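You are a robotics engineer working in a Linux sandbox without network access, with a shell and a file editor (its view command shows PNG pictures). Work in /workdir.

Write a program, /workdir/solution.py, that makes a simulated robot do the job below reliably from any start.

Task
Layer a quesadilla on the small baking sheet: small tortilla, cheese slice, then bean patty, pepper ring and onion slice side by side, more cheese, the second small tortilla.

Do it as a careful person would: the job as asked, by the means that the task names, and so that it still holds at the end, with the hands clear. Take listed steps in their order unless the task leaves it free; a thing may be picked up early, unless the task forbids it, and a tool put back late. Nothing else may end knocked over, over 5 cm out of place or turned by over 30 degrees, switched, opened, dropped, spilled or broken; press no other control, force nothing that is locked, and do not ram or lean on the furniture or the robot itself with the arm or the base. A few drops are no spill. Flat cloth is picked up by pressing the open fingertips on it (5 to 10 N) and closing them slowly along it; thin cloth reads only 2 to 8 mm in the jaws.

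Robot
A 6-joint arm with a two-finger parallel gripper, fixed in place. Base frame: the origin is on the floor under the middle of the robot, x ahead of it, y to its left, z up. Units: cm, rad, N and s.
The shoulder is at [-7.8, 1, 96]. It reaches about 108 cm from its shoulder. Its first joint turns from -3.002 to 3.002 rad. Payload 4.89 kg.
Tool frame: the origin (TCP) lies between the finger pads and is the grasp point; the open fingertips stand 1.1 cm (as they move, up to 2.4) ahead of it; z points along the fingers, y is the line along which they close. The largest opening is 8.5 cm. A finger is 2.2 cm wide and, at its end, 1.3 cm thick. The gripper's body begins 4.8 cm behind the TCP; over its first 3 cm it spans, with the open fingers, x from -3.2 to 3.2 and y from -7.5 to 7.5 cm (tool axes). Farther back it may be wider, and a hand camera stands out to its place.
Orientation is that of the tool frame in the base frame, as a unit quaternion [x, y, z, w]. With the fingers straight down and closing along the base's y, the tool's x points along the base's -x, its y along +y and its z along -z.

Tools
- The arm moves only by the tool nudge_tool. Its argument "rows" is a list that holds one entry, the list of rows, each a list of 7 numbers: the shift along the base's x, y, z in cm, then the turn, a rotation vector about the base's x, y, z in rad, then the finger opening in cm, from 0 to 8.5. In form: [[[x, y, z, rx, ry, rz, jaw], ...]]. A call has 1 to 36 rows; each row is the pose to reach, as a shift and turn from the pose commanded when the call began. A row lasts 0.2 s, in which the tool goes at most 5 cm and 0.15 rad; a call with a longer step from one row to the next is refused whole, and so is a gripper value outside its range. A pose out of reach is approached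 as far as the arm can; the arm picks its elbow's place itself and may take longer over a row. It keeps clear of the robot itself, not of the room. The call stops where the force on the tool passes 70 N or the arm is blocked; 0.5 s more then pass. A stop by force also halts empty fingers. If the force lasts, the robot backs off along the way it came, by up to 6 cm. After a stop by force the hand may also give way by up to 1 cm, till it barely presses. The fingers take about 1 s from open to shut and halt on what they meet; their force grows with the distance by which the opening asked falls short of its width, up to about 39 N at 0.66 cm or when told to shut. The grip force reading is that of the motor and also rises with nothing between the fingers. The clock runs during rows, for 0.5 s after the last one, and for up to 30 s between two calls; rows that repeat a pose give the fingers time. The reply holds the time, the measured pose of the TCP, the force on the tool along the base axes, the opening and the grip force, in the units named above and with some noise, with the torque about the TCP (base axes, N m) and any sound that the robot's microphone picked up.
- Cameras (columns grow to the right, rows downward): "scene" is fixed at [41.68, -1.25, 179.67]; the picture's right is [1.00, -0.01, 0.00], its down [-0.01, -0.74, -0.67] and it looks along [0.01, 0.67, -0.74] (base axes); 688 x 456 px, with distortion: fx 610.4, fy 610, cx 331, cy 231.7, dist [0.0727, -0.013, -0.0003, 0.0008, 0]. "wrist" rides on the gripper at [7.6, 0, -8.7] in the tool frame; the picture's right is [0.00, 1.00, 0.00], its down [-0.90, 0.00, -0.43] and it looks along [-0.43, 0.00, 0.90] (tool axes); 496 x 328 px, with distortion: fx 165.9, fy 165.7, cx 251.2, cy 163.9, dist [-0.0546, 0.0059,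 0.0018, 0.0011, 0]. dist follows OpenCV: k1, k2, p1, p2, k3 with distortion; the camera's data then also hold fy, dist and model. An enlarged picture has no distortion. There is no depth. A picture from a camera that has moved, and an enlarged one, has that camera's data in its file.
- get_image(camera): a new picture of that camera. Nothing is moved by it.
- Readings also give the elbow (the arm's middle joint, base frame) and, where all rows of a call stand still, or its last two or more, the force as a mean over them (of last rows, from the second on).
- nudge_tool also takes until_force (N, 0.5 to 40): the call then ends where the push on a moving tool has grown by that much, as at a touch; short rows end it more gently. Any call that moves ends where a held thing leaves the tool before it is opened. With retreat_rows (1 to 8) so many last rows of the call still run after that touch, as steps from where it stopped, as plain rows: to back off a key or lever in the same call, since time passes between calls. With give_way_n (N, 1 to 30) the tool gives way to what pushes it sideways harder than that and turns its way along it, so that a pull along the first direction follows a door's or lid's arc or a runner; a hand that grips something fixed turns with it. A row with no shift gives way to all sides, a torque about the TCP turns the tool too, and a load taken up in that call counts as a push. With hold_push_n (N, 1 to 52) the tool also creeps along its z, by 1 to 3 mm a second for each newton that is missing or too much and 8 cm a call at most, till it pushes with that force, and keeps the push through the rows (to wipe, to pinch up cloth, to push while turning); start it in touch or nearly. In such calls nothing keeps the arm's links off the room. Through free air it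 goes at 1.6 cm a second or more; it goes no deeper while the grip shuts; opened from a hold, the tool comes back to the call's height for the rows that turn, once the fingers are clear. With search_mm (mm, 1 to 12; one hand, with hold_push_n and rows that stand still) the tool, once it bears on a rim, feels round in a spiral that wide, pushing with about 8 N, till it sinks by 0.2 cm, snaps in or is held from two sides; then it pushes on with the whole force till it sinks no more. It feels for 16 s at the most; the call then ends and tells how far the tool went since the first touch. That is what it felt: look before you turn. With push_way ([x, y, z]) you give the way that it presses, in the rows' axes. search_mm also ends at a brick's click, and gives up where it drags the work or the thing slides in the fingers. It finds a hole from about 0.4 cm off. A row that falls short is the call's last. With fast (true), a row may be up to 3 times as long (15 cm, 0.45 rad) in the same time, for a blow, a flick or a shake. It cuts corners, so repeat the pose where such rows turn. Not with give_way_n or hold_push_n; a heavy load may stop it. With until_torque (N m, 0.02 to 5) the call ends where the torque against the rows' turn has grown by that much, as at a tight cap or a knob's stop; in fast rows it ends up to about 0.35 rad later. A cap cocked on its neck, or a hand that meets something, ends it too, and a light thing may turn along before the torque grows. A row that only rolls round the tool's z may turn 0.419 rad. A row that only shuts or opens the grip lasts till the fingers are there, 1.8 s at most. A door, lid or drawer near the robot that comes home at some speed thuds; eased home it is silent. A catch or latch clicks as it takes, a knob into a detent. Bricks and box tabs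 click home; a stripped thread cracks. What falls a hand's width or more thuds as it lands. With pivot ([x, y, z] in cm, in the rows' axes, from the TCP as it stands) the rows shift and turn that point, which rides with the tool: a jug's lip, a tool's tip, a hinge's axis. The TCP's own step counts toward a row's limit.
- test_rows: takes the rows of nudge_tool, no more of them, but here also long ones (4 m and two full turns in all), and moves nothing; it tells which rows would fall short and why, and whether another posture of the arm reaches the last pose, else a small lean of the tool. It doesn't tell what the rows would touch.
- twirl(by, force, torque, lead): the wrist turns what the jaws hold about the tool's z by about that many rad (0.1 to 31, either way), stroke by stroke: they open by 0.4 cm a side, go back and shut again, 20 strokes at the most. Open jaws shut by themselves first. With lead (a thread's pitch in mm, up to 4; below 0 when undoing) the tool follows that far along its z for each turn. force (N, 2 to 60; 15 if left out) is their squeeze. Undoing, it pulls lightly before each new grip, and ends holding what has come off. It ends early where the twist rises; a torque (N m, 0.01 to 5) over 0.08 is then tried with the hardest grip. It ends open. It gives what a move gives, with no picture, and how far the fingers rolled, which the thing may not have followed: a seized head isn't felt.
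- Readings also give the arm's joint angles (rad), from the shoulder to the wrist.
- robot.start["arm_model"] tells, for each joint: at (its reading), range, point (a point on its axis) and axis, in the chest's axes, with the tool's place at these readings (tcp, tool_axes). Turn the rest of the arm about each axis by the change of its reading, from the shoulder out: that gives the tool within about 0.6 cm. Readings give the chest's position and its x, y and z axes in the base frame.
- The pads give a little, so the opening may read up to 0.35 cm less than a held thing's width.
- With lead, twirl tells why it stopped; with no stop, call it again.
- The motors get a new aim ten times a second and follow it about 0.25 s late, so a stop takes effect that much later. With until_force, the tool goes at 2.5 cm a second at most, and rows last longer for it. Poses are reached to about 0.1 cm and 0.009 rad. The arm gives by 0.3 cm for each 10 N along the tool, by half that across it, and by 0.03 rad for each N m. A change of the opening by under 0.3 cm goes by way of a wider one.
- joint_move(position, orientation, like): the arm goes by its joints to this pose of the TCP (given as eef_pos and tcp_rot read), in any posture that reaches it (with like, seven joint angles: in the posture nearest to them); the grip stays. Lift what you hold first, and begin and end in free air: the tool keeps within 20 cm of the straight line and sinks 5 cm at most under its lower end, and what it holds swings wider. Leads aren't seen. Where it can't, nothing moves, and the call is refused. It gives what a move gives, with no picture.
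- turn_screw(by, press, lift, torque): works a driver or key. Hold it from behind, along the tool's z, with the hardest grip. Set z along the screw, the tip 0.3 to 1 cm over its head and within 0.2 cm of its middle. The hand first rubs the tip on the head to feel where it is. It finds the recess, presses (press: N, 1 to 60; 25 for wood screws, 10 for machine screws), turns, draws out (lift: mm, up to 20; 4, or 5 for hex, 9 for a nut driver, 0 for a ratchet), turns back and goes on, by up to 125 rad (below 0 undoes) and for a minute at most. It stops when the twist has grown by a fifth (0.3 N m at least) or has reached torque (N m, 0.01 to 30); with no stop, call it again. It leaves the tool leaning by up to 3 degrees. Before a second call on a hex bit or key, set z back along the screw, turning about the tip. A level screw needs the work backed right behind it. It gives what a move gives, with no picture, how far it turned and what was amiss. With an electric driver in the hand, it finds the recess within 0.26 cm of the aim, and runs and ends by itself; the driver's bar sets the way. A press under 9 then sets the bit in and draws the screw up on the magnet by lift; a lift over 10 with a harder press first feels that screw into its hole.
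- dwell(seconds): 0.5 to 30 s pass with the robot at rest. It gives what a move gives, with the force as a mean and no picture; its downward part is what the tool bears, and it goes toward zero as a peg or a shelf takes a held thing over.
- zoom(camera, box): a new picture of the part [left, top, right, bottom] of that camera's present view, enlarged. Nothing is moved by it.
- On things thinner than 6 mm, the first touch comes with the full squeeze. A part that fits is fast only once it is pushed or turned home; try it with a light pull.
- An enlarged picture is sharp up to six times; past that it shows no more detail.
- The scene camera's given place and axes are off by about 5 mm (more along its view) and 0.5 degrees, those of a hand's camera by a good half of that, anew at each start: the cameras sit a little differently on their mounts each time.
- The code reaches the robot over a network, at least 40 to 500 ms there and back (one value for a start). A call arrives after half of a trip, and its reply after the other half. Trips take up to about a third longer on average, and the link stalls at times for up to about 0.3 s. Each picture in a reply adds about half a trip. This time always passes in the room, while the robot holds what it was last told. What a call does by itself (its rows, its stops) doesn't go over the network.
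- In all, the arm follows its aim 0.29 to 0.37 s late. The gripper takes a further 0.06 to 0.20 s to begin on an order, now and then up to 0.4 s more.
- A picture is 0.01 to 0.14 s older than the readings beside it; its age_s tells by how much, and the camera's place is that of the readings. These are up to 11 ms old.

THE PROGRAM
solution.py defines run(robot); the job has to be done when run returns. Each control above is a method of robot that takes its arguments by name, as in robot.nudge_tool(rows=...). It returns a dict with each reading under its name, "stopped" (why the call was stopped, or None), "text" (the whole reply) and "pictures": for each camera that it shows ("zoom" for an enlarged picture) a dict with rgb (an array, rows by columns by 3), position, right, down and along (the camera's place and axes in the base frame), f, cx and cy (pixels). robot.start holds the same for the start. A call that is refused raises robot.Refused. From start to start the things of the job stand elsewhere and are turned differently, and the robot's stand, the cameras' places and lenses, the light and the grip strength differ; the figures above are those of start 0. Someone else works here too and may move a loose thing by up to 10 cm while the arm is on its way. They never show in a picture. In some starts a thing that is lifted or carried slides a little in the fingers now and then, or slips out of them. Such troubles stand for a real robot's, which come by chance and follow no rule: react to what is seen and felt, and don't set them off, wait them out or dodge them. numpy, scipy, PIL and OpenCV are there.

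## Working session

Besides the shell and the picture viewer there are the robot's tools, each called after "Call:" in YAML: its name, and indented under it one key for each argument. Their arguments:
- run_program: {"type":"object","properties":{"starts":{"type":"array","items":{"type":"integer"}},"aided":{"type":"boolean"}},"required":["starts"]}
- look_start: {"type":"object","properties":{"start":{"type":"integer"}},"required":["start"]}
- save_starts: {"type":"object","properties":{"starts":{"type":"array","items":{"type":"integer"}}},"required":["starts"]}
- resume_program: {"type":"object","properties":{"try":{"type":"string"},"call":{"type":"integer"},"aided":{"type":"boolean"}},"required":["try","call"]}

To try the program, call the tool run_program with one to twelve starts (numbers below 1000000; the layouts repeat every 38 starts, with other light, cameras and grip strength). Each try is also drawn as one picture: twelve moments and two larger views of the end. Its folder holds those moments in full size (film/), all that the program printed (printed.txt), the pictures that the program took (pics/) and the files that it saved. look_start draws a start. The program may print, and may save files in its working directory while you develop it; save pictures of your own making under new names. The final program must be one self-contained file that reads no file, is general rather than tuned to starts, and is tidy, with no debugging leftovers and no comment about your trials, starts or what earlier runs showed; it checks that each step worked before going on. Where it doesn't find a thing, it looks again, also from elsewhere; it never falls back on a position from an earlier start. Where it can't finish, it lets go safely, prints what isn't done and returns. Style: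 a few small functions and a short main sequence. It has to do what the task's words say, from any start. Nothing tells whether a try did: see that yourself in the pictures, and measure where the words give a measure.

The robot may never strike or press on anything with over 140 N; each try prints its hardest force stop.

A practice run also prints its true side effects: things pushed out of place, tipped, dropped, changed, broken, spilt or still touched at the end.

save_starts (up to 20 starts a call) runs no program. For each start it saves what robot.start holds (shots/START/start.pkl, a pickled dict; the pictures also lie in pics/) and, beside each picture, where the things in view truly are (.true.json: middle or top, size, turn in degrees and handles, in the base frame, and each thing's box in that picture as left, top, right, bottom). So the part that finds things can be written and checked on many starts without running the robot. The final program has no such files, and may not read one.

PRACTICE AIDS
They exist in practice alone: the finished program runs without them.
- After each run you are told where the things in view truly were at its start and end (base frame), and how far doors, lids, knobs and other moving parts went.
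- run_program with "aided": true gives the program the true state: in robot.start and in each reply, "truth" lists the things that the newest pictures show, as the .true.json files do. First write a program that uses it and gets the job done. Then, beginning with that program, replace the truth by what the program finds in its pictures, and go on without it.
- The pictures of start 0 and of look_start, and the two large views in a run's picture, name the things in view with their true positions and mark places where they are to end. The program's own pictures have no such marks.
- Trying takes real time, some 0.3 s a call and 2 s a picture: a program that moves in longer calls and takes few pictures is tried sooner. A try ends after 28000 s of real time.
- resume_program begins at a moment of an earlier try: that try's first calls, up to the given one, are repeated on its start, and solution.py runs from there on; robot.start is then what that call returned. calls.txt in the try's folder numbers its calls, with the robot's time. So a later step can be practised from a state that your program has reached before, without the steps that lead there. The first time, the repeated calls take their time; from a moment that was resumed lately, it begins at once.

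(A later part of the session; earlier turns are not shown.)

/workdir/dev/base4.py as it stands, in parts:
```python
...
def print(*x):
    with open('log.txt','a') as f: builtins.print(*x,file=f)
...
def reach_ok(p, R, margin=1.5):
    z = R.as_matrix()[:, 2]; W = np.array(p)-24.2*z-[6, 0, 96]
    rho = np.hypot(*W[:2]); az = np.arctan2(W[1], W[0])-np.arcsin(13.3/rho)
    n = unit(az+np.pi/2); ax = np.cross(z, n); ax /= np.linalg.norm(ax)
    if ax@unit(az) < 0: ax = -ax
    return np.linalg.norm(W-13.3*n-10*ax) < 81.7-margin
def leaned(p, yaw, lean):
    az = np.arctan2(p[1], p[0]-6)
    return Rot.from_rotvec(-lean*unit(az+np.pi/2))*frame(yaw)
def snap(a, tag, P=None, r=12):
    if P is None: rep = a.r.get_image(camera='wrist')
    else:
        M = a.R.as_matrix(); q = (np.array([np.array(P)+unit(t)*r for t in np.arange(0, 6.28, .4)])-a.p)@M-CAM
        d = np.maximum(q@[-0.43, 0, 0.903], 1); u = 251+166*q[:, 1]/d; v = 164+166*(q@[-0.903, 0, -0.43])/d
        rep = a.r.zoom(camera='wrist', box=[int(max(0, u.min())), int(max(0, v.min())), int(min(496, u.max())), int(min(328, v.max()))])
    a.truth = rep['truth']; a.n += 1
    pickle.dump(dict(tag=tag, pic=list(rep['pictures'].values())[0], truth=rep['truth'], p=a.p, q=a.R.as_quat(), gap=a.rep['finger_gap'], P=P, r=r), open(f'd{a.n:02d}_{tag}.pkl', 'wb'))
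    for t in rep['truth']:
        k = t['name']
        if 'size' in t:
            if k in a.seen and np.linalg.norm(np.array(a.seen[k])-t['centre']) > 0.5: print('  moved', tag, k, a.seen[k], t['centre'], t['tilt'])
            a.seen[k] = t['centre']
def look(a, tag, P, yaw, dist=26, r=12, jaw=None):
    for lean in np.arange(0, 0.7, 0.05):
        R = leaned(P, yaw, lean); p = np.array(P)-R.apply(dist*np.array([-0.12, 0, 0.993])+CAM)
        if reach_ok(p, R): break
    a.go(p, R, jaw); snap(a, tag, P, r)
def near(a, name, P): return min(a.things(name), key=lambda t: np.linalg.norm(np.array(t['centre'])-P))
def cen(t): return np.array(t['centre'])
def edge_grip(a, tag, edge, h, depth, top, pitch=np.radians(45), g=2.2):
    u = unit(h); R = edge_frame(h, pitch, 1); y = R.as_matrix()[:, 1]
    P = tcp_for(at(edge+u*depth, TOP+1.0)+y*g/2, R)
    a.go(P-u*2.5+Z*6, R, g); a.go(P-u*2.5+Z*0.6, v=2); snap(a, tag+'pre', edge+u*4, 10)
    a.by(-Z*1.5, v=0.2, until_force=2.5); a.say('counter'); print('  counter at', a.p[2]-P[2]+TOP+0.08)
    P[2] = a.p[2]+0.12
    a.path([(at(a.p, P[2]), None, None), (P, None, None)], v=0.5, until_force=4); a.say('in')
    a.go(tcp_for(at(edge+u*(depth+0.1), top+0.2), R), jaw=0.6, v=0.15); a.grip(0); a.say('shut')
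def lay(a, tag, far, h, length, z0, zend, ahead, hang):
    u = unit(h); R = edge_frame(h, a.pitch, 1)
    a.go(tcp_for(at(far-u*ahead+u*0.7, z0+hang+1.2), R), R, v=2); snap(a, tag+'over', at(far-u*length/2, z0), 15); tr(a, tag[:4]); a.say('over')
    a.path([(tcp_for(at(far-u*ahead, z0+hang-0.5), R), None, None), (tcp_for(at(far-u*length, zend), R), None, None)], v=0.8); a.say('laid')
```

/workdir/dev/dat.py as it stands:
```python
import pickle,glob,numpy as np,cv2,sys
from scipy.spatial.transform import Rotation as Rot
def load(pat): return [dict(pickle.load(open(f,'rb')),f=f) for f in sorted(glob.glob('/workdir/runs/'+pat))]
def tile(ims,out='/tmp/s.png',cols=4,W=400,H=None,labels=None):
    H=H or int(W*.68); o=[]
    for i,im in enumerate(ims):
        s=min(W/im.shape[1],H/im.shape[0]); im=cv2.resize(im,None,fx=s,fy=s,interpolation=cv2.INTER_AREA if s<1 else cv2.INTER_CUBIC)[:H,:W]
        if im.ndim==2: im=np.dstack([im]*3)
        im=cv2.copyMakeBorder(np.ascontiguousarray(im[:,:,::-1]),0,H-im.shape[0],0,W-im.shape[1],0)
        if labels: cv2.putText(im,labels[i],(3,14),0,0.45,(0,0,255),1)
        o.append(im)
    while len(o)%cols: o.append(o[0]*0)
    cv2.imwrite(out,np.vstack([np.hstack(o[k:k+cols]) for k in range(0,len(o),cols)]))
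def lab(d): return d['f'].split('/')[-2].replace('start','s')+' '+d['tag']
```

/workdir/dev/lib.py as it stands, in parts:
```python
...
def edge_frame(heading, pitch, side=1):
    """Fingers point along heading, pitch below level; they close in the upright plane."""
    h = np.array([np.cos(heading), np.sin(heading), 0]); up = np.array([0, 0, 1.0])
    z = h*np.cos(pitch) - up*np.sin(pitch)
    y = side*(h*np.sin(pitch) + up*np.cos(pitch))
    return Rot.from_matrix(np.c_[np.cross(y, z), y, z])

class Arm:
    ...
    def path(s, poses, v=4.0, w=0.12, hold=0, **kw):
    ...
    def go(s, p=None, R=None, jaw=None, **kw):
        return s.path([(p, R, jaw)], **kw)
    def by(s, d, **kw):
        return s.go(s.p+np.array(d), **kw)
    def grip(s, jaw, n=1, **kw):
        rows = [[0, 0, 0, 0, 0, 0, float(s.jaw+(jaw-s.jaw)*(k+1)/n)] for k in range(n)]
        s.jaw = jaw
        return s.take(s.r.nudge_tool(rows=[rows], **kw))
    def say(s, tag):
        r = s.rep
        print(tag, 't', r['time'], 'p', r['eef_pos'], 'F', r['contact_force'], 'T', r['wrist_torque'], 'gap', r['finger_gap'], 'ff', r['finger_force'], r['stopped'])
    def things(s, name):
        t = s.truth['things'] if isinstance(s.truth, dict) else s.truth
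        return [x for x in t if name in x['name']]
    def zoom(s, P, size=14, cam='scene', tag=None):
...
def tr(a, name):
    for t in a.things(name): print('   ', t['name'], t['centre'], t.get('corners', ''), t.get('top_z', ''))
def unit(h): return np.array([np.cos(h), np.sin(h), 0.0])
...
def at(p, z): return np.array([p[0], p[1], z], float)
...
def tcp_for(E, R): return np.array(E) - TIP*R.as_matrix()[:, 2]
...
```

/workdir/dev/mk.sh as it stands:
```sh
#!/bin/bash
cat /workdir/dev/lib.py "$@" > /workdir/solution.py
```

View /tmp/s.png

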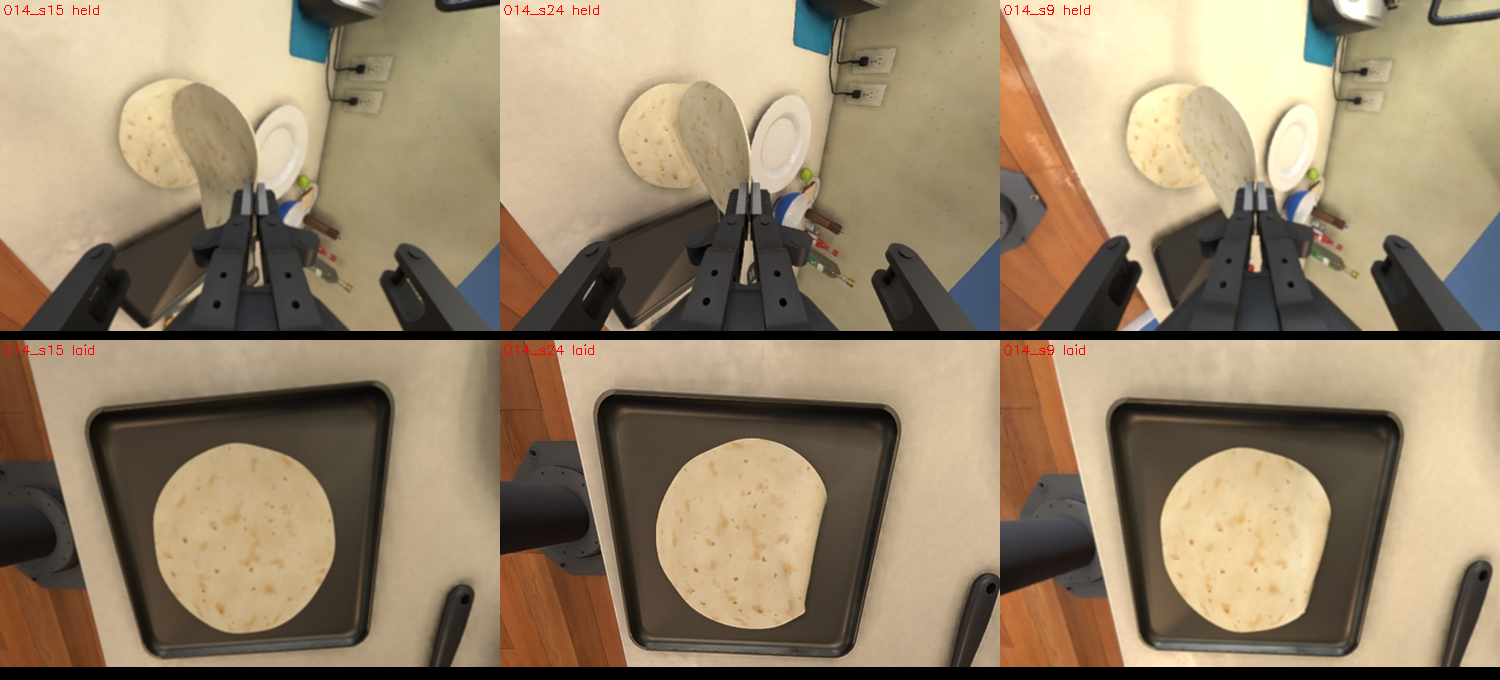

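```bash
cd /workdir/dev; cat > e11.py <<'EOF'
def scoop(a, edge, h, top):
    u = unit(h); R = edge_frame(h, np.radians(45), 1); y = R.as_matrix()[:, 1]; g = 2.0
    def P(d, z, g=g): return tcp_for(at(edge+u*d, z)+y*g/2, R)
    a.go(P(-1.5, 99), R, g); a.go(P(-1.5, 93), v=2)
    a.by(-Z*1.5, v=0.2, until_force=2.5); z = 92.18+a.p[2]-P(0, 92.18)[2]
    a.path([(P(-1.2, z+0.12), None, None), (P(0.25, z+0.12), None, None), (P(0.6, z+0.9), None, None), (P(0.8, z+1.7), None, None), (P(1.6, z+2.1), None, None)], v=0.2)
    snap(a, 'under', edge, 5)
    a.go(P(1.6, z+2.1, 0.5), jaw=0.5, v=0.2); a.grip(0); a.say('shut')
def drape(a, tag, far, h, z0, pts):
    u = unit(h); R = edge_frame(h, np.radians(45), 1)
    P = [(tcp_for(at(far-u*x, z0+z), R), R, None) for x, z in pts]
    a.path(P[:1], v=2); snap(a, tag+'over', at(far-u*8, z0), 15); tr(a, tag[:4]); a.zoom(at(far-u*3, z0+7), 14)
    a.path(P[1:3], v=0.8); a.zoom(at(far-u*3, z0+7), 14)
    a.path(P[3:], v=0.8); a.say('laid')
    a.go(a.p+(u+Z)*0.45, jaw=1.5, v=0.2); a.by(-u*2.2+Z*0.8, v=0.5); a.by(Z*5)
def run(robot):
    a = Arm(robot); a.seen = {}
    pos = {k: cen(a.things(k)[-1]) for k in ['tortilla', 'sheet', 'patty', 'ring', 'onion']}
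    chs = [cen(t) for t in a.things('cheese')]
    S = cen(a.things('sheet')[0]); c = cen(a.things('tortilla')[-1]); c0 = cen(a.things('tortilla')[0])
    H = np.radians(a.things('sheet')[0]['yaw']+90); u = unit(H); side = H-np.pi/2; v = unit(H+np.pi/2)
    look(a, 'cal0', chs[0], side, 22, 9); look(a, 'cal1', chs[0], H, 22, 9)
    look(a, 'sheet', S, side, 36, 17)
    look(a, 'stack', c, side, 24, 12)
    R = edge_frame(H, np.radians(90)); g = c-u*2
    a.go(tcp_for(at(g, 101), R), R, 0.4); a.go(tcp_for(at(g, 95), R))
    a.by([0, 0, -2.5], v=0.2, until_force=2)
    a.by(-u*(1.05+(c-c0)@u), v=0.2, hold_push_n=2, push_way=[0, 0, -1])
    a.by(Z*4)
    look(a, 'slid', c, side, 24, 12, 8.5); T = a.things('tort')
    print('bottom', cen(T[0])-c0, 'top', cen(T[-1])-c); c = cen(T[-1])
    scoop(a, c-u*8.15, H, 93.3)
    a.path([(a.p+Z*4+u*1, None, None), (a.p+Z*16+u*5, None, None)], v=1.5); a.say('lift'); a.pitch = np.radians(45); snap(a, 'held')
    drape(a, 'tort1', S+u*8.2, H, 91.9, [(0, 16.5), (1.2, 14.6), (5.5, 13.0), (10, 8.0), (14.3, 2.4)])
    look(a, 'laid1', at(S, 92), side, 30, 15, 8.5); t = near(a, 'tortilla', S); T = cen(t); S2 = cen(a.things('sheet')[0])
    print('OFF', round((T-S)@u, 1), round((T-S)@v, 1), 'top', t['top_z'], 'sheet', S2-S)
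    def cheese(i, T, z0, zend):
        look(a, f'cheese{i}', chs[i], side, 24, 11); t = near(a, 'cheese', chs[i]); c = cen(t); k = np.array(t['corners'])
        mids = (k+np.roll(k, 1, 0))/2; e = mids[np.argmin(mids@u)]; h = np.arctan2(*(c-e)[1::-1])
        edge_grip(a, f'cheese{i}', e, h, 1.0, 93.0)
        a.path([(a.p+Z*3+unit(h)*0.5, None, None), (a.p+Z*9+unit(h)*2, None, None)], v=1.5); a.say('lift'); snap(a, f'cheese{i}held')
        a.pitch = np.radians(45)
        lay(a, f'cheese{i}', T+u*4.4, H, 7.1, z0, zend, 2.3, 6.3)
        a.go(a.p+(u+Z)*0.45, jaw=1.5, v=0.2); a.by(-u*2+Z*0.4, v=0.5); a.by(Z*5)
        look(a, f'laidcheese{i}', at(T, z0), side, 28, 14, 8.5); t = near(a, 'cheese', T+Z*3*i); C = cen(t); print('OFF cheese', round((C-T)@u, 1), round((C-T)@v, 1), t['top_z'], t['corners']); tr(a,'tort')
        return C
    C = cheese(0, T, 92.1, 93.5)
    for k, spot, yaw in [('patty', u*2.3+v*2.95, H), ('ring', u*2.3-v*3.0, side), ('onion', -u*2.8, H)]:
        P = pos[k]; az = np.arctan2(P[1], P[0]-6)
        look(a, k, P, az, 22, 11, 7.2); t = a.things(k)[0]; P = cen(t)
        for lean in np.arange(0, 0.7, 0.04):
            R = leaned(P, az, lean)
            if reach_ok(P+Z*6, R): break
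        dz = 0.2+1.1*np.sin(lean)
        E = at(P, t['foot_top_z'][0]+dz); zt = R.as_matrix()[:, 2]
        a.go(E-zt*2.03+Z*4.5, R); snap(a, k+'pre', P, 8); P2 = cen(a.things(k)[0]); E[:2] = P2[:2]
        a.go(E-zt*2.03+Z*4.5); a.go(E-zt*2.03, v=1, until_force=5); a.say('down')
        a.grip(t['size'][1]-0.55); a.say('grip'); a.by(Z*5, v=1.5); a.say('lift'); snap(a, k+'held', P+Z*5, 8)
        R = Rot.from_euler('z', yaw-az)*R; zt = R.as_matrix()[:, 2]
        a.go(at(C+spot, 98)-zt*2.03, R, v=3); snap(a, k+'over', at(C, 92.3), 14)
        a.go(at(C+spot, 92.3+0.3+dz)-zt*2.03, v=1); a.say('set'); snap(a, k+'set', at(C, 92.3), 14); print(a.things(k)[0])
        a.grip(t['size'][1]+0.9, n=4); a.by(Z*5, v=1.5)
        look(a, 'laid'+k, at(C, 93), yaw, 26, 13); tr(a,'tort'); print('OFF', k, (cen(a.things(k)[0])-C-spot).round(1), a.things(k)[0]['foot_top_z'], (cen(near(a, 'cheese', C))-C).round(1))
    cheese(1, C, 93.5, 94.9)
    look(a, 'tort2', pos['tortilla'], side, 24, 12); c = cen(near(a, 'tortilla', pos['tortilla']))
    edge_grip(a, 'tort2', c-u*8.2, H, 1.5, 93.3)
    a.path([(a.p+Z*4+u*1, None, None), (a.p+Z*17+u*6, None, None)], v=1.5); a.say('lift'); snap(a, 'held2')
    drape(a, 'tort2', T+u*8.2, H, 92.1, [(0, 16.5), (1.2, 14.6), (5.5, 13.0), (10, 8.0), (14.3, 2.6)])
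    look(a, 'end', at(T, 93), side, 30, 15, 8.5); tr(a, 'tort'); tr(a, 'cheese')
    t = max([t for t in a.things('tort') if np.linalg.norm(cen(t)-T)<8], key=lambda t:t['centre'][2]); d = cen(t)-T
    print('OFF top', round(d@u, 1), round(d@v, 1), t['top_z'], 'sheet', cen(a.things('sheet')[0])-S)
    a.zoom(T, 13)
EOF
./mk.sh base4.py e11.py
```

```text
(no output)
```

Call:
run_program:
  starts: [9,24,16,17,18,19]
  aided: true

```text
start 9: the program ran to its end; ended at 213 s after 147 calls; force stops 0; side effects: none; picture: runs/015_start9/film.png
truly, at the start (base frame, cm): small tortilla middle [20.3, 70.3, 93.3]; small tortilla middle [20.9, 70.4, 93.5]; cheese slice middle [51.8, 35.4, 93.0]; cheese slice middle [57.8, 27.9, 93.0]; red pepper ring middle [61.7, 45.2, 93.5], turned -32.0 degrees; onion slice middle [61.2, 36.7, 93.5], turned -52.0 degrees; black bean patty middle [69.5, 35.3, 93.5], turned -52.0 degrees; small baking sheet middle [40.7, 51.8, 92.3], turned -47.0 degrees
truly, at the end (base frame, cm): small tortilla middle [40.5, 51.1, 93.3]; small tortilla middle [40.0, 50.6, 92.0]; small baking sheet middle [40.7, 51.8, 92.3], turned -47.0 degrees; chopping board middle [60.3, 36.0, 92.2], turned -52.0 degrees; turner middle [68.7, 54.6, 92.5], turned -45.0 degrees; round board middle [20.6, 70.3, 92.4], turned -78.0 degrees; cereal bowl middle [68.6, 72.2, 94.9], turned -45.0 degrees; serving plate middle [50.7, 86.1, 92.7], turned -45.0 degrees
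truly, parts that move: narrow cupboard drawer slides from 0 (shut) to 475 (open) mm: 0 at the start, 0 to 0 on the way, 0 at the end; left wide cupboard door turns from 0 (shut) to 108 (open) degrees: 0 at the start, 0 to 0 on the way, 0 at the end; right wide cupboard door turns from 0 (shut) to 108 (open) degrees: 0 at the start, 0 to 0 on the way, 0 at the end

start 24: the program ran to its end; ended at 244 s after 147 calls; force stops 0; side effects: none; picture: runs/015_start24/film.png
truly, at the start (base frame, cm): small tortilla middle [33.5, 65.6, 93.3]; small tortilla middle [33.9, 66.0, 93.5]; cheese slice middle [55.3, 26.2, 93.0]; cheese slice middle [61.0, 18.4, 93.0]; red pepper ring middle [65.6, 35.6, 93.5], turned -34.0 degrees; onion slice middle [64.8, 27.2, 93.5], turned -54.0 degrees; black bean patty middle [73.0, 25.4, 93.5], turned -54.0 degrees; small baking sheet middle [46.1, 44.9, 92.3], turned -48.0 degrees; round board middle [33.7, 65.8, 92.4], turned -48.0 degrees
truly, at the end (base frame, cm): small tortilla middle [45.7, 44.0, 93.3]; small tortilla middle [46.0, 44.1, 92.0]; small baking sheet middle [46.1, 44.9, 92.3], turned -48.0 degrees; chopping board middle [63.9, 26.5, 92.2], turned -54.0 degrees; turner middle [75.8, 47.5, 92.5], turned -45.0 degrees; round board middle [33.7, 65.8, 92.4], turned -48.0 degrees; cereal bowl middle [75.6, 65.1, 94.9], turned -45.0 degrees; serving plate middle [57.8, 79.1, 92.7], turned -45.0 degrees
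truly, parts that move: narrow cupboard drawer slides from 0 (shut) to 475 (open) mm: 0 at the start, 0 to 0 on the way, 0 at the end; left wide cupboard door turns from 0 (shut) to 108 (open) degrees: 0 at the start, 0 to 0 on the way, 0 at the end; right wide cupboard door turns from 0 (shut) to 108 (open) degrees: 0 at the start, 0 to 0 on the way, 0 at the end

start 16: the program ran to its end; ended at 224 s after 147 calls; force stops 0; side effects: none; picture: runs/015_start16/film.png
truly, at the start (base frame, cm): small tortilla middle [32.4, 75.9, 93.3]; small tortilla middle [32.6, 76.4, 93.5]; cheese slice middle [58.1, 44.7, 93.0]; cheese slice middle [62.3, 36.1, 93.0]; red pepper ring middle [69.9, 52.0, 93.5], turned -44.0 degrees; onion slice middle [67.6, 43.9, 93.5], turned -64.0 degrees; black bean patty middle [75.4, 40.6, 93.5], turned -64.0 degrees; small baking sheet middle [49.2, 62.5, 92.3], turned -42.0 degrees; chopping board middle [66.5, 43.4, 92.2], turned -64.0 degrees
truly, at the end (base frame, cm): small tortilla middle [49.4, 61.8, 93.3]; small tortilla middle [49.5, 61.8, 92.0]; small baking sheet middle [49.2, 62.5, 92.3], turned -42.0 degrees; chopping board middle [66.7, 43.5, 92.2], turned -64.0 degrees; turner middle [75.8, 61.7, 92.5], turned -45.0 degrees; round board middle [32.5, 76.2, 92.4], turned -23.0 degrees; cereal bowl middle [75.7, 79.2, 94.9], turned -45.0 degrees; serving plate middle [57.8, 93.2, 92.7], turned -45.0 degrees
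truly, parts that move: narrow cupboard drawer slides from 0 (shut) to 475 (open) mm: 0 at the start, 0 to 0 on the way, 0 at the end

start 17: the program ran to its end; ended at 238 s after 147 calls; force stops 0; side effects: none; picture: runs/015_start17/film.png
truly, at the start (base frame, cm): small tortilla middle [28.7, 79.5, 93.3]; small tortilla middle [28.9, 80.1, 93.5]; cheese slice middle [57.8, 44.4, 93.0]; cheese slice middle [62.5, 36.0, 93.0]; red pepper ring middle [69.2, 52.4, 93.5], turned -41.0 degrees; onion slice middle [67.3, 44.2, 93.5], turned -61.0 degrees; black bean patty middle [75.3, 41.4, 93.5], turned -61.0 degrees; small baking sheet middle [46.4, 61.2, 92.3], turned -40.0 degrees; chopping board middle [66.3, 43.6, 92.2], turned -61.0 degrees
truly, at the end (base frame, cm): small tortilla middle [45.2, 60.6, 93.3]; small tortilla middle [45.2, 60.8, 92.0]; small baking sheet middle [46.4, 61.2, 92.3], turned -40.0 degrees; chopping board middle [66.5, 43.8, 92.2], turned -61.0 degrees; turner middle [75.8, 61.7, 92.5], turned -45.0 degrees; round board middle [28.8, 79.8, 92.4], turned -23.0 degrees; cereal bowl middle [75.6, 79.2, 94.9], turned -45.0 degrees; serving plate middle [57.8, 93.2, 92.7], turned -45.0 degrees
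truly, parts that move: narrow cupboard drawer slides from 0 (shut) to 475 (open) mm: 0 at the start, 0 to 0 on the way, 0 at the end; left wide cupboard door turns from 0 (shut) to 108 (open) degrees: 0 at the start, 0 to 0 on the way, 0 at the end

start 18: the program ran to its end; ended at 269 s after 147 calls; force stops 0; side effects: none; picture: runs/015_start18/film.png
truly, at the start (base frame, cm): small tortilla middle [34.4, 81.4, 93.3]; small tortilla middle [34.8, 81.8, 93.5]; cheese slice middle [60.4, 48.3, 93.0]; cheese slice middle [65.2, 40.0, 93.0]; red pepper ring middle [71.6, 56.5, 93.5], turned -40.0 degrees; onion slice middle [69.9, 48.2, 93.5], turned -60.0 degrees; black bean patty middle [77.9, 45.5, 93.5], turned -60.0 degrees; small baking sheet middle [48.2, 63.1, 92.3], turned -42.0 degrees
truly, at the end (base frame, cm): small tortilla middle [47.1, 63.2, 93.0]; small tortilla middle [53.3, 61.5, 92.4]; cheese slice middle [53.7, 61.1, 92.3]; red pepper ring middle [57.0, 62.5, 92.9], turned -101.0 degrees; small baking sheet middle [48.2, 63.1, 92.3], turned -42.0 degrees; chopping board middle [69.0, 47.7, 92.2], turned -60.0 degrees; round board middle [34.6, 81.6, 92.4], turned -39.0 degrees; turner middle [79.3, 65.2, 92.5], turned -45.0 degrees; cereal bowl middle [79.2, 82.8, 94.9], turned -45.0 degrees; serving plate middle [61.3, 96.8, 92.7], turned -45.0 degrees
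truly, parts that move: narrow cupboard drawer slides from 0 (shut) to 475 (open) mm: 0 at the start, 0 to 0 on the way, 0 at the end

start 19: the program ran to its end; ended at 220 s after 147 calls; force stops 0; side effects: none; picture: runs/015_start19/film.png
truly, at the start (base frame, cm): small tortilla middle [32.3, 77.7, 93.3]; small tortilla middle [32.7, 78.1, 93.5]; cheese slice middle [59.1, 42.3, 93.0]; cheese slice middle [65.7, 35.3, 93.0]; red pepper ring middle [68.3, 52.8, 93.5], turned -27.0 degrees; onion slice middle [68.4, 44.4, 93.5], turned -47.0 degrees; black bean patty middle [76.8, 43.5, 93.5], turned -47.0 degrees; small baking sheet middle [46.6, 60.9, 92.3], turned -32.0 degrees
truly, at the end (base frame, cm): small tortilla middle [46.5, 61.0, 93.3]; small tortilla middle [46.2, 61.0, 92.0]; small baking sheet middle [46.6, 60.9, 92.3], turned -32.0 degrees; chopping board middle [67.7, 43.7, 92.2], turned -47.0 degrees; round board middle [32.5, 77.9, 92.4], turned -50.0 degrees; turner middle [75.8, 61.7, 92.5], turned -45.0 degrees; cereal bowl middle [75.7, 79.2, 94.9], turned -45.0 degrees; serving plate middle [57.8, 93.2, 92.7], turned -45.0 degrees
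truly, parts that move: narrow cupboard drawer slides from 0 (shut) to 475 (open) mm: 0 at the start, 0 to 0 on the way, 0 at the end; right wide cupboard door turns from 0 (shut) to 108 (open) degrees: 0 at the start, 0 to 0 on the way, 0 at the end
```

```bash
cd /workdir/dev; for s in 9 24 16 17 18 19; do echo == $s; grep -E "OFF|moved|shut" ../runs/015_start$s/log.txt | cut -c1-150; done; python -c "
from dat import *
D=load('015_*/d*laid1.pkl')+load('015_*/d*laidonion.pkl')+load('015_*/d*end.pkl')
tile([d['pic']['rgb'] for d in D],cols=6,W=300,labels=[lab(d) for d in D])
"
```

```text
== 9
shut t 37.5 p [13.93, 63.89, 96.26] F [1.2, -0.3, 0.2] T [-0.02, 0.01, -0.02] gap 0.19 ff 46.9 None
OFF -1.3 -0.4 top 92.4 sheet [0. 0. 0.]
shut t 71.2 p [48.36, 32.37, 94.95] F [-0.3, 0.3, 1.3] T [0.02, 0.01, -0.01] gap 0.15 ff 43.1 None
OFF cheese 0.1 -0.2 92.2 [[40.7, 56.2, 92.2], [34.6, 50.9, 92.2], [39.8, 44.8, 92.2], [45.9, 50.0, 92.2]]
  moved pattyheld black bean patty [69.5, 35.3, 93.5] [69.4, 35.3, 98.5] 0
  moved pattyover black bean patty [69.4, 35.3, 98.5] [39.9, 54.0, 98.2] 0
  moved pattyset black bean patty [39.9, 54.0, 98.2] [39.6, 54.2, 93.0] 0
OFF patty [-0.3 -0.   0.7] [92.3, 93.5] [0. 0. 0.]
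  moved ringheld red pepper ring [61.7, 45.2, 93.5] [61.5, 45.3, 98.7] 0
  moved ringover red pepper ring [61.5, 45.3, 98.7] [43.9, 49.8, 98.2] 1
  moved ringset red pepper ring [43.9, 49.8, 98.2] [44.0, 49.9, 93.2] 1
OFF ring [0.1 0.  0.7] [92.3, 93.5] [0. 0. 0.]
  moved onionheld onion slice [61.2, 36.7, 93.5] [61.1, 36.8, 98.4] 0
  moved onionover onion slice [61.1, 36.8, 98.4] [38.2, 48.4, 98.5] 0
  moved onionset onion slice [38.2, 48.4, 98.5] [38.1, 48.6, 93.1] 0
OFF onion [-0.1  0.   0.7] [92.3, 93.5] [0. 0. 0.]
shut t 163.6 p [54.02, 25.21, 95.0] F [-1.2, -1.2, -0.3] T [0.19, 0.02, 0.16] gap 0.06 ff 30.4 None
OFF cheese -1.1 0.0 93.7 [[39.7, 55.5, 93.6], [33.7, 50.0, 93.5], [39.2, 44.1, 93.5], [45.1, 49.5, 93.5]]
shut t 192.4 p [14.2, 64.67, 95.25] F [0.5, 0.7, 0.3] T [0.0, -0.02, -0.01] gap 0.07 ff 34.6 None
OFF top 0.7 0.0 93.9 sheet [0. 0. 0.]
== 24
shut t 42.0 p [26.68, 59.64, 96.19] F [-0.1, -0.7, 0.6] T [0.01, 0.01, 0.04] gap 0.16 ff 19.8 None
OFF -0.6 -0.5 top 92.3 sheet [0. 0. 0.]
shut t 78.4 p [51.8, 23.22, 94.93] F [0.0, 1.0, 1.1] T [0.01, -0.05, 0.01] gap 0.19 ff 18.2 None
OFF cheese -0.1 -0.1 92.2 [[46.5, 49.7, 92.2], [40.4, 44.4, 92.2], [45.6, 38.3, 92.2], [51.7, 43.6, 92.2]]
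  moved pattyheld black bean patty [73.1, 25.4, 93.5] [73.2, 25.3, 98.5] 0
  moved pattyover black bean patty [73.2, 25.3, 98.5] [45.8, 47.9, 98.2] 0
  moved pattyset black bean patty [45.8, 47.9, 98.2] [45.8, 47.7, 93.2] 0
OFF patty [ 0.1 -0.   0.7] [92.3, 93.5] [0. 0. 0.]
  moved ringheld red pepper ring [65.6, 35.6, 93.5] [65.7, 35.5, 98.5] 0
  moved ringover red pepper ring [65.7, 35.5, 98.5] [49.8, 43.4, 98.4] 0
  moved ringset red pepper ring [49.8, 43.4, 98.4] [49.7, 43.3, 93.1] 0
OFF ring [-0.  -0.   0.7] [92.3, 93.5] [0. 0. 0.]
  moved onionheld onion slice [64.8, 27.2, 93.5] [64.8, 27.2, 98.3] 0
  moved onionover onion slice [64.8, 27.2, 98.3] [44.0, 42.1, 98.5] 0
  moved onionset onion slice [44.0, 42.1, 98.5] [43.9, 41.9, 93.1] 0
OFF onion [-0.  -0.2  0.7] [92.3, 93.5] [0. 0. 0.]
shut t 186.7 p [57.33, 15.86, 94.93] F [0.8, 0.0, 0.3] T [0.0, -0.01, -0.02] gap 0.21 ff 21.3 None
OFF cheese -0.1 -0.1 93.8 [[46.5, 49.7, 93.6], [40.3, 44.5, 93.5], [45.5, 38.3, 93.6], [51.6, 43.4, 93.4]]
shut t 220.4 p [27.35, 60.1, 95.28] F [0.0, -0.1, 0.2] T [0.01, 0.01, 0.0] gap 0.28 ff 20.9 None
OFF top -0.3 0.1 93.9 sheet [0. 0. 0.]
== 16
shut t 40.3 p [26.17, 69.35, 96.12] F [0.9, -0.2, 0.5] T [0.02, 0.06, 0.0] gap 0.18 ff 46.9 None
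OFF -0.2 -0.7 top 92.9 sheet [0. 0. 0.]
shut t 74.3 p [54.14, 42.57, 94.98] F [0.3, 0.1, 3.2] T [0.0, -0.06, -0.03] gap 0.15 ff 34.5 None
OFF cheese 0.0 0.1 92.3 [[55.2, 62.5, 92.2], [49.0, 67.7, 92.2], [43.9, 61.4, 92.2], [50.1, 56.3, 92.2]]
  moved pattyheld black bean patty [75.4, 40.7, 93.5] [75.4, 40.6, 98.4] 0
  moved pattyover black bean patty [75.4, 40.6, 98.4] [49.1, 65.8, 98.2] 1
  moved pattyset black bean patty [49.1, 65.8, 98.2] [48.8, 65.8, 93.1] 1
OFF patty [-0.   0.   0.7] [92.3, 93.5] [0. 0. 0.]
  moved ringheld red pepper ring [70.0, 52.0, 93.5] [70.0, 51.8, 98.6] 0
  moved ringover red pepper ring [70.0, 51.8, 98.6] [53.2, 61.8, 98.2] 1
  moved ringset red pepper ring [53.2, 61.8, 98.2] [53.3, 61.8, 93.1] 1
OFF ring [0.  0.1 0.7] [92.3, 93.5] [0. 0. 0.]
  moved onionheld onion slice [67.6, 43.9, 93.5] [67.6, 43.9, 98.4] 0
  moved onionover onion slice [67.6, 43.9, 98.4] [47.7, 59.8, 98.2] 1
  moved onionset onion slice [47.7, 59.8, 98.2] [47.7, 59.9, 93.3] 1
OFF onion [0.2 0.1 0.7] [92.3, 93.5] [0. 0. 0.]
shut t 171.7 p [57.94, 34.27, 94.82] F [0.0, -1.6, 1.4] T [-0.05, 0.05, 0.0] gap 0.24 ff 40.3 None
OFF cheese -0.1 -0.3 93.7 [[55.4, 61.5, 93.6], [49.8, 67.5, 93.6], [44.0, 61.9, 93.6], [49.5, 56.1, 93.5]]
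shut t 202.5 p [26.86, 69.74, 95.22] F [0.8, 0.6, 0.2] T [-0.02, -0.03, 0.0] gap 0.25 ff 39.4 None
OFF top -0.2 0.1 93.9 sheet [0. 0. 0.]
== 17
shut t 40.0 p [22.77, 72.69, 96.16] F [0.1, 0.6, -0.4] T [-0.02, -0.05, -0.01] gap 0.1 ff 49.5 None
OFF -1.1 0.7 top 92.2 sheet [0. 0. 0.]
shut t 77.7 p [53.97, 41.99, 94.95] F [-0.8, 0.2, 0.4] T [0.0, 0.0, -0.03] gap 0.13 ff 31.4 None
OFF cheese -0.1 -0.2 92.2 [[51.1, 60.7, 92.2], [45.2, 66.3, 92.2], [39.7, 60.5, 92.2], [45.5, 54.9, 92.2]]
  moved pattyheld black bean patty [75.4, 41.4, 93.5] [75.3, 41.4, 98.4] 0
  moved pattyover black bean patty [75.3, 41.4, 98.4] [44.6, 64.2, 98.4] 0
  moved pattyset black bean patty [44.6, 64.2, 98.4] [44.4, 64.2, 93.2] 0
OFF patty [-0.1 -0.1  0.7] [92.3, 93.5] [0. 0. 0.]
  moved ringheld red pepper ring [69.3, 52.5, 93.5] [69.3, 52.5, 98.4] 0
  moved ringover red pepper ring [69.3, 52.5, 98.4] [49.0, 60.5, 98.3] 0
  moved ringset red pepper ring [49.0, 60.5, 98.3] [49.1, 60.4, 93.2] 0
OFF ring [0.  0.1 0.7] [92.3, 93.5] [0. 0. 0.]
  moved onionheld onion slice [67.4, 44.3, 93.5] [67.4, 44.3, 98.6] 0
  moved onionover onion slice [67.4, 44.3, 98.6] [43.5, 58.6, 98.4] 0
  moved onionset onion slice [43.5, 58.6, 98.4] [43.6, 58.5, 93.3] 0
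OFF onion [0.1 0.  0.7] [92.3, 93.5] [0. 0. 0.]
shut t 182.4 p [58.53, 34.07, 94.93] F [-0.2, -0.3, 0.6] T [0.01, 0.04, 0.01] gap 0.16 ff 42.3 None
OFF cheese -0.2 -0.1 93.7 [[50.9, 60.7, 93.0], [45.1, 66.2, 93.6], [39.7, 60.2, 93.5], [45.6, 54.8, 93.6]]
shut t 215.4 p [23.31, 73.11, 95.2] F [0.0, 0.1, 0.8] T [-0.01, 0.0, -0.04] gap 0.19 ff 37.1 None
OFF top -0.2 -0.1 93.9 sheet [0. 0. 0.]
== 18
shut t 46.2 p [28.34, 74.61, 96.23] F [0.3, 0.0, 0.4] T [0.01, 0.02, 0.01] gap 0.17 ff 30.2 None
OFF -0.2 -0.3 top 92.3 sheet [0. 0. 0.]
shut t 88.4 p [56.44, 45.89, 95.06] F [0.4, -0.4, 0.5] T [0.01, -0.01, -0.02] gap 0.2 ff 39.5 None
OFF cheese -0.2 -0.3 92.2 [[54.1, 62.4, 92.2], [48.4, 68.2, 92.2], [42.7, 62.5, 92.2], [48.3, 56.8, 92.2]]
  moved pattyheld black bean patty [77.9, 45.6, 93.5] [77.8, 45.7, 98.5] 0
  moved pattyover black bean patty [77.8, 45.7, 98.5] [48.1, 66.3, 98.1] 0
  moved pattyset black bean patty [48.1, 66.3, 98.1] [47.6, 66.0, 93.4] 0
OFF patty [-0.1 -0.2  0.7] [92.3, 93.5] [0. 0. 0.]
  moved ringheld red pepper ring [71.7, 56.5, 93.5] [71.5, 56.6, 98.4] 0
  moved ringover red pepper ring [71.5, 56.6, 98.4] [52.5, 62.1, 98.2] 1
  moved ringset red pepper ring [52.5, 62.1, 98.2] [52.0, 62.3, 92.9] 1
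OFF ring [-0.1  0.1  0.7] [92.3, 93.5] [0. 0. 0.]
  moved onionheld onion slice [70.0, 48.3, 93.5] [70.0, 48.2, 97.9] 0
  moved onionover onion slice [70.0, 48.2, 97.9] [46.6, 60.5, 97.9] 0
  moved onionset red pepper ring [52.1, 62.3, 92.9] [57.0, 62.5, 93.0] 3
  moved onionset onion slice [46.6, 60.5, 97.9] [46.2, 60.2, 92.7] 0
  moved onionset black bean patty [47.6, 66.0, 92.9] [51.6, 64.0, 92.9] 0
OFF onion [-0.2 -0.3  0.5] [92.1, 93.3] [ 5.3 -1.4  0.1]
shut t 206.0 p [61.21, 37.85, 94.88] F [0.4, -0.2, 0.2] T [0.06, -0.04, 0.0] gap 0.17 ff 34.1 None
OFF cheese -0.1 0.0 93.7 [[54.0, 62.6, 93.6], [48.2, 68.1, 92.5], [42.6, 62.2, 93.2], [48.5, 56.8, 93.4]]
shut t 243.3 p [28.79, 75.12, 95.16] F [0.4, -0.3, -0.9] T [0.05, -0.01, -0.02] gap 0.23 ff 33.8 None
OFF top -0.5 1.2 94.3 sheet [0. 0. 0.]
== 19
shut t 40.3 p [27.82, 69.94, 96.08] F [0.9, -0.4, 0.2] T [0.02, 0.0, 0.01] gap 0.15 ff 24.1 None
OFF -0.1 0.4 top 92.2 sheet [0. 0. 0.]
shut t 74.2 p [56.08, 39.02, 94.95] F [-0.2, 0.6, 0.8] T [0.06, -0.03, -0.01] gap 0.21 ff 21.4 None
OFF cheese -0.1 -0.1 92.2 [[51.8, 62.1, 92.2], [45.0, 66.5, 92.2], [40.6, 59.7, 92.2], [47.4, 55.4, 92.2]]
  moved pattyheld black bean patty [76.9, 43.6, 93.5] [76.9, 43.5, 98.4] 0
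  moved pattyover black bean patty [76.9, 43.5, 98.4] [45.0, 64.5, 98.1] 0
  moved pattyset black bean patty [45.0, 64.5, 98.1] [44.7, 64.4, 93.2] 0
OFF patty [-0.2 -0.   0.7] [92.3, 93.5] [0. 0. 0.]
  moved ringheld red pepper ring [68.4, 52.8, 93.5] [68.2, 52.9, 98.6] 0
  moved ringover red pepper ring [68.2, 52.9, 98.6] [49.8, 61.2, 98.2] 0
  moved ringset red pepper ring [49.8, 61.2, 98.2] [50.0, 61.3, 93.1] 0
OFF ring [0.  0.  0.7] [92.3, 93.5] [0. 0. 0.]
  moved onionheld onion slice [68.5, 44.4, 93.5] [68.4, 44.5, 98.4] 0
  moved onionover onion slice [68.4, 44.5, 98.4] [44.9, 58.4, 98.5] 0
  moved onionset onion slice [44.9, 58.4, 98.5] [44.6, 58.6, 93.2] 0
OFF onion [-0.1  0.1  0.7] [92.3, 93.5] [0. 0. 0.]
shut t 170.4 p [62.28, 32.24, 94.91] F [0.6, 0.6, 0.4] T [-0.01, -0.03, 0.0] gap 0.21 ff 20.7 None
OFF cheese -0.1 0.1 93.7 [[51.7, 62.2, 93.4], [44.8, 66.5, 93.6], [40.6, 59.6, 93.6], [47.4, 55.4, 93.6]]
shut t 199.7 p [27.89, 70.67, 95.23] F [0.0, 0.4, 0.3] T [0.02, 0.01, -0.01] gap 0.35 ff 20.7 None
OFF top 0.2 -0.3 93.9 sheet [0. 0. 0.]
```

View /tmp/s.png

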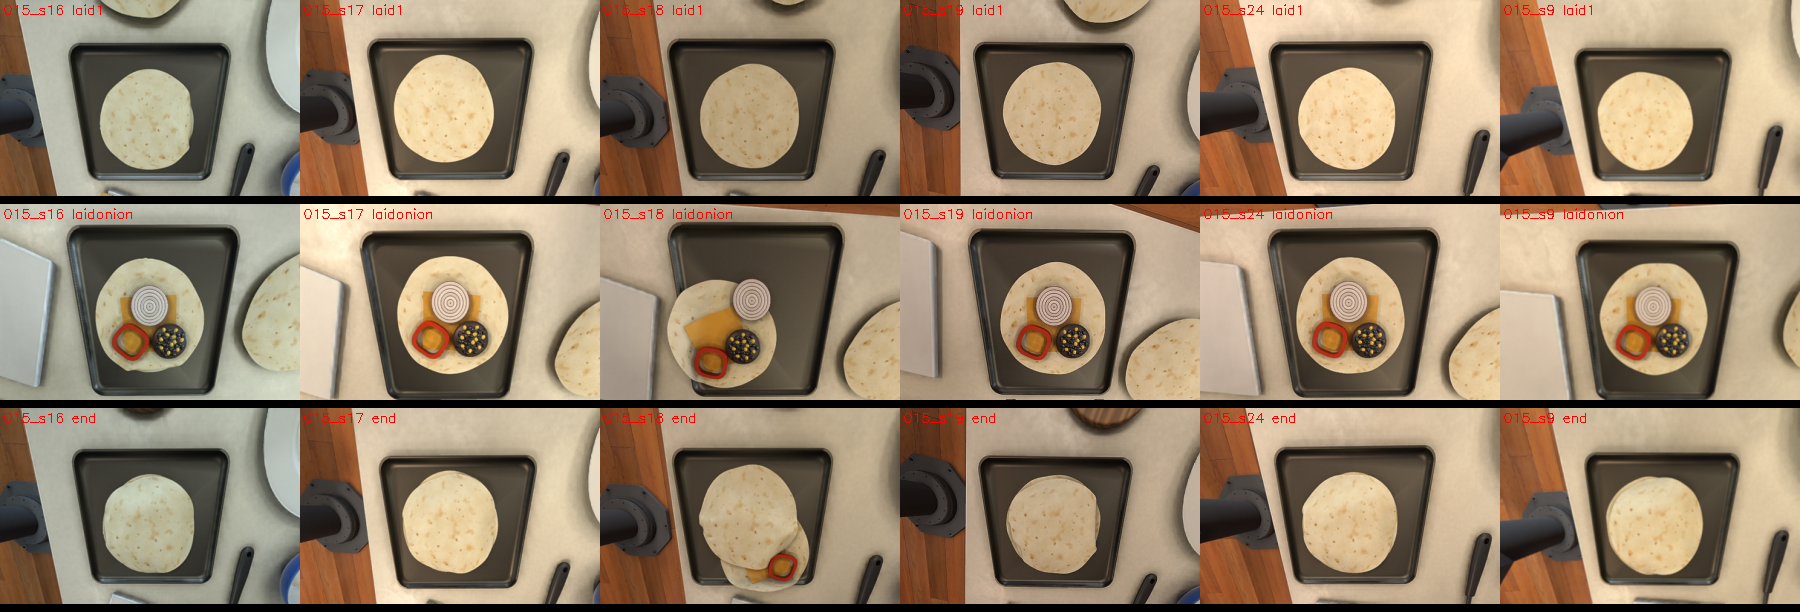

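```bash
cd /workdir/dev; grep -E "^(grip|lift|set|down)" ../runs/015_start18/log.txt | cut -c1-140 | tail -12; python -c "
from dat import *
D=load('015_start18/d*onion[hos]*.pkl')+load('015_start18/d*pattyheld.pkl')+load('015_start17/d*onion[hos]*.pkl')+load('015_start17/d*ringheld.pkl')
ims=[d['pic']['rgb'] for d in D]; L=[lab(d) for d in D]
import glob,json
for s in (16,19):
  fs=[f for f in sorted(glob.glob(f'/workdir/runs/015_start{s}/pics/*zoom.json'))]
  fs=[f for f in fs if json.load(open(f))['position'][2]>150]
  for f in fs[:4]: ims.append(cv2.imread(f.replace('json','png'))[:,:,::-1]); L.append(str(s))
tile(ims,cols=4,W=400,labels=L)
"
```

```text
lift t 120.7 p [77.86, 45.72, 100.16] F [0.3, 0.8, 0.8] T [0.01, 0.0, 0.0] gap 5.21 ff 9.1 None
set t 127.4 p [47.66, 66.02, 95.09] F [0.8, 0.2, -0.3] T [0.04, -0.02, -0.01] gap 5.21 ff 8.9 None
down t 143.7 p [71.55, 56.49, 95.39] F [-0.4, 0.6, 0.2] T [-0.01, 0.03, 0.02] gap 7.23 ff 0.1 None
grip t 145.3 p [71.56, 56.48, 95.43] F [0.0, -0.1, 0.5] T [0.0, 0.03, -0.01] gap 5.38 ff 16.6 None
lift t 147.1 p [71.38, 56.55, 100.37] F [-0.3, -0.3, -0.5] T [0.01, 0.01, 0.0] gap 5.38 ff 16.2 None
set t 154.1 p [52.0, 62.32, 94.84] F [-0.4, 0.2, 0.6] T [-0.02, -0.03, -0.01] gap 5.38 ff 16.6 None
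down t 171.8 p [70.12, 48.34, 94.97] F [-1.2, 0.1, 0.1] T [0.0, -0.04, 0.03] gap 7.26 ff 0.0 None
grip t 173.6 p [70.11, 48.34, 94.99] F [-0.4, 0.0, -0.1] T [-0.01, 0.03, -0.02] gap 4.98 ff 8.1 None
lift t 175.3 p [70.07, 48.29, 100.05] F [-0.7, -0.2, 0.3] T [0.02, -0.01, 0.01] gap 4.92 ff 7.5 None
set t 181.4 p [46.29, 60.31, 95.02] F [-1.4, 0.4, 3.9] T [0.05, 0.02, 0.01] gap 4.97 ff 8.1 None
lift t 208.6 p [63.07, 38.76, 103.84] F [-0.1, 0.4, -0.6] T [-0.01, -0.01, 0.0] gap 0.17 ff 34.1 None
lift t 246.9 p [32.84, 79.69, 112.27] F [0.9, 0.3, -0.4] T [0.02, -0.01, 0.0] gap 0.23 ff 33.9 None
```

View /tmp/s.png

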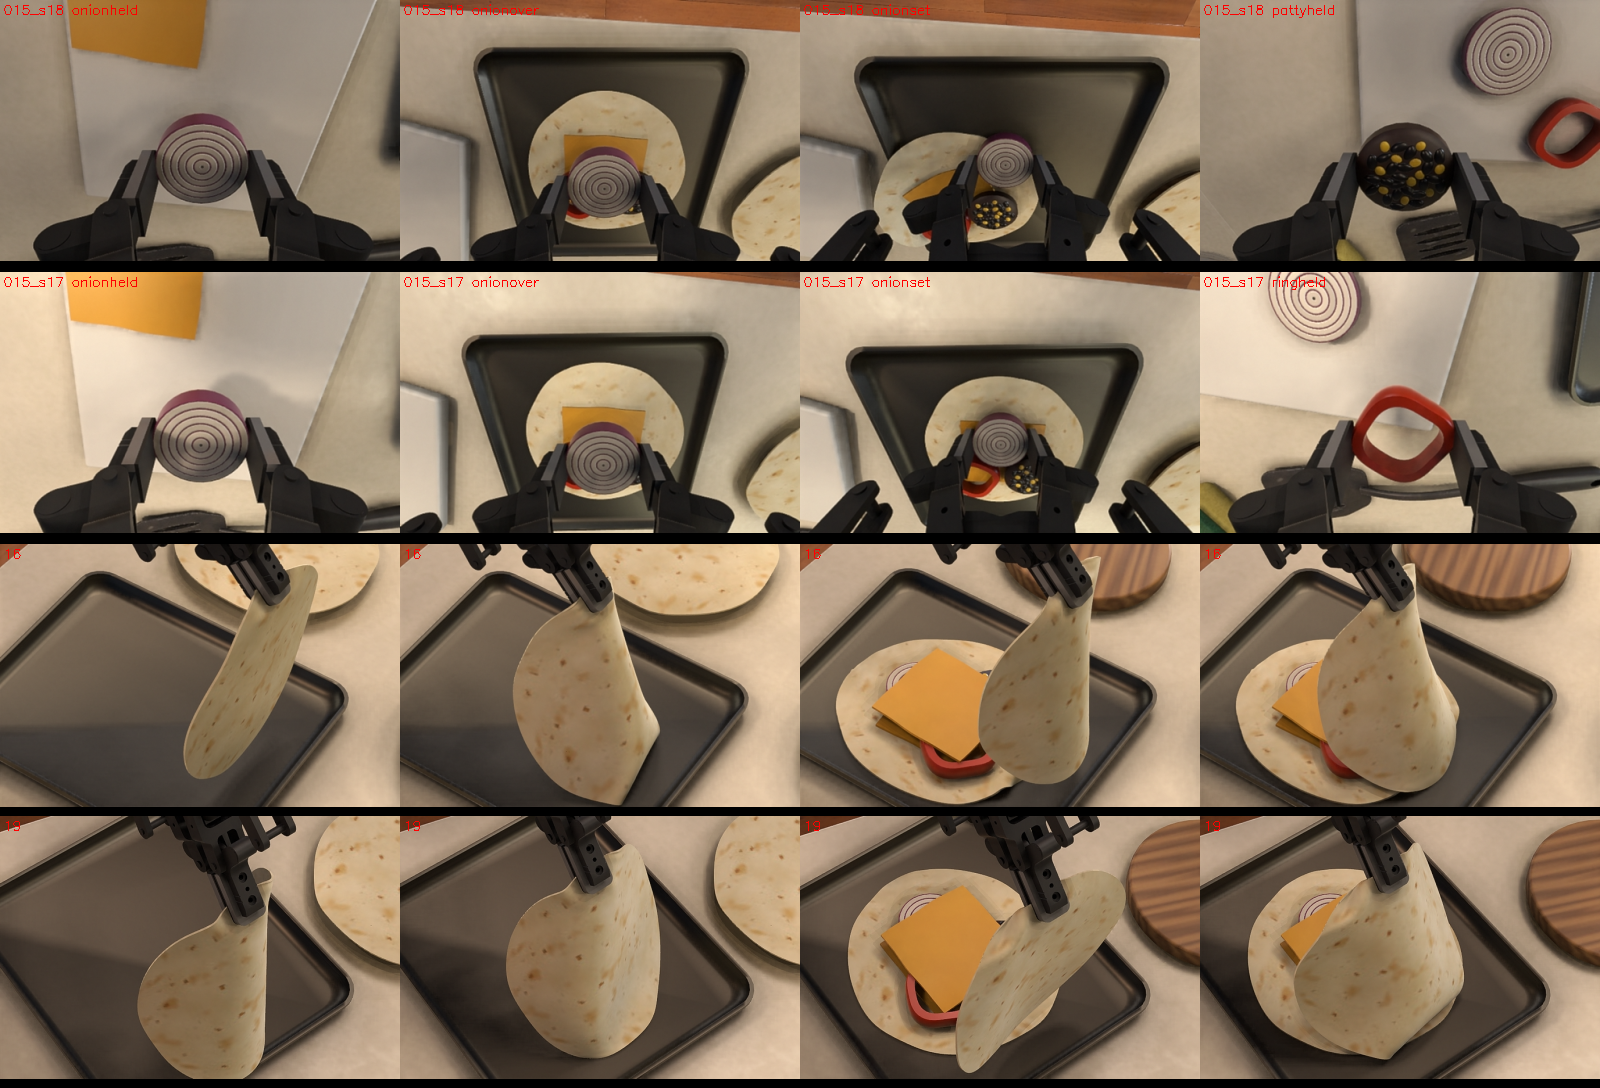

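```bash
cd /workdir/dev; cat > /tmp/r.py <<'EOF'
import json,numpy as np
exec(open('lib.py').read()); src=open('base4.py').read(); exec(src[src.index('CAM ='):src.index('def snap')])
rows=[]
for s in range(38):
    T=json.load(open(f'../shots/{s}/pics/000_scene.true.json'))['things']
    t=[x for x in T if 'sheet' in x['name']]
    if not t: continue
    S=np.array(t[0]['centre']); H=np.radians(t[0]['yaw']+90); o=[]
    for dh in (0,90,-90,45,-45):
        h=H+np.radians(dh); best=0
        for p in range(45,125,5):
            R=edge_frame(h,np.radians(p))
            if reach_ok(tcp_for(at(S+unit(h)*7.5,108),R),R,0.7): best=p
        o.append(best)
    rows.append((round(np.hypot(S[0]-6,S[1]),1),s,t[0]['yaw']+90,round(np.degrees(np.arctan2(S[1],S[0]-6))),o))
for r in sorted(rows)[::3]+sorted(rows)[-3:]: print(r)
EOF
python /tmp/r.py
```

```text
(np.float64(60.2), 24, 42.0, 48, [115, 120, 120, 120, 120])
(np.float64(64.1), 1, 45.0, 60, [110, 120, 120, 115, 120])
(np.float64(66.4), 29, 53.0, 52, [105, 120, 120, 115, 110])
(np.float64(67.4), 31, 40.0, 54, [100, 120, 120, 105, 120])
(np.float64(68.4), 11, 40.0, 52, [100, 120, 120, 105, 115])
(np.float64(69.8), 21, 42.0, 62, [100, 120, 120, 100, 120])
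(np.float64(71.3), 4, 39.0, 62, [95, 120, 120, 95, 115])
(np.float64(72.1), 23, 43.0, 57, [95, 120, 120, 95, 105])
(np.float64(73.2), 15, 50.0, 52, [90, 120, 120, 95, 95])
(np.float64(73.3), 17, 50.0, 57, [90, 120, 120, 95, 100])
(np.float64(76.0), 16, 48.0, 55, [85, 120, 120, 90, 90])
(np.float64(77.3), 34, 47.0, 48, [85, 120, 120, 85, 85])
(np.float64(80.4), 8, 43.0, 58, [80, 85, 120, 80, 80])
(np.float64(79.4), 35, 42.0, 51, [80, 100, 120, 80, 85])
(np.float64(80.4), 8, 43.0, 58, [80, 85, 120, 80, 80])
(np.float64(80.7), 27, 44.0, 57, [75, 85, 120, 75, 80])
```

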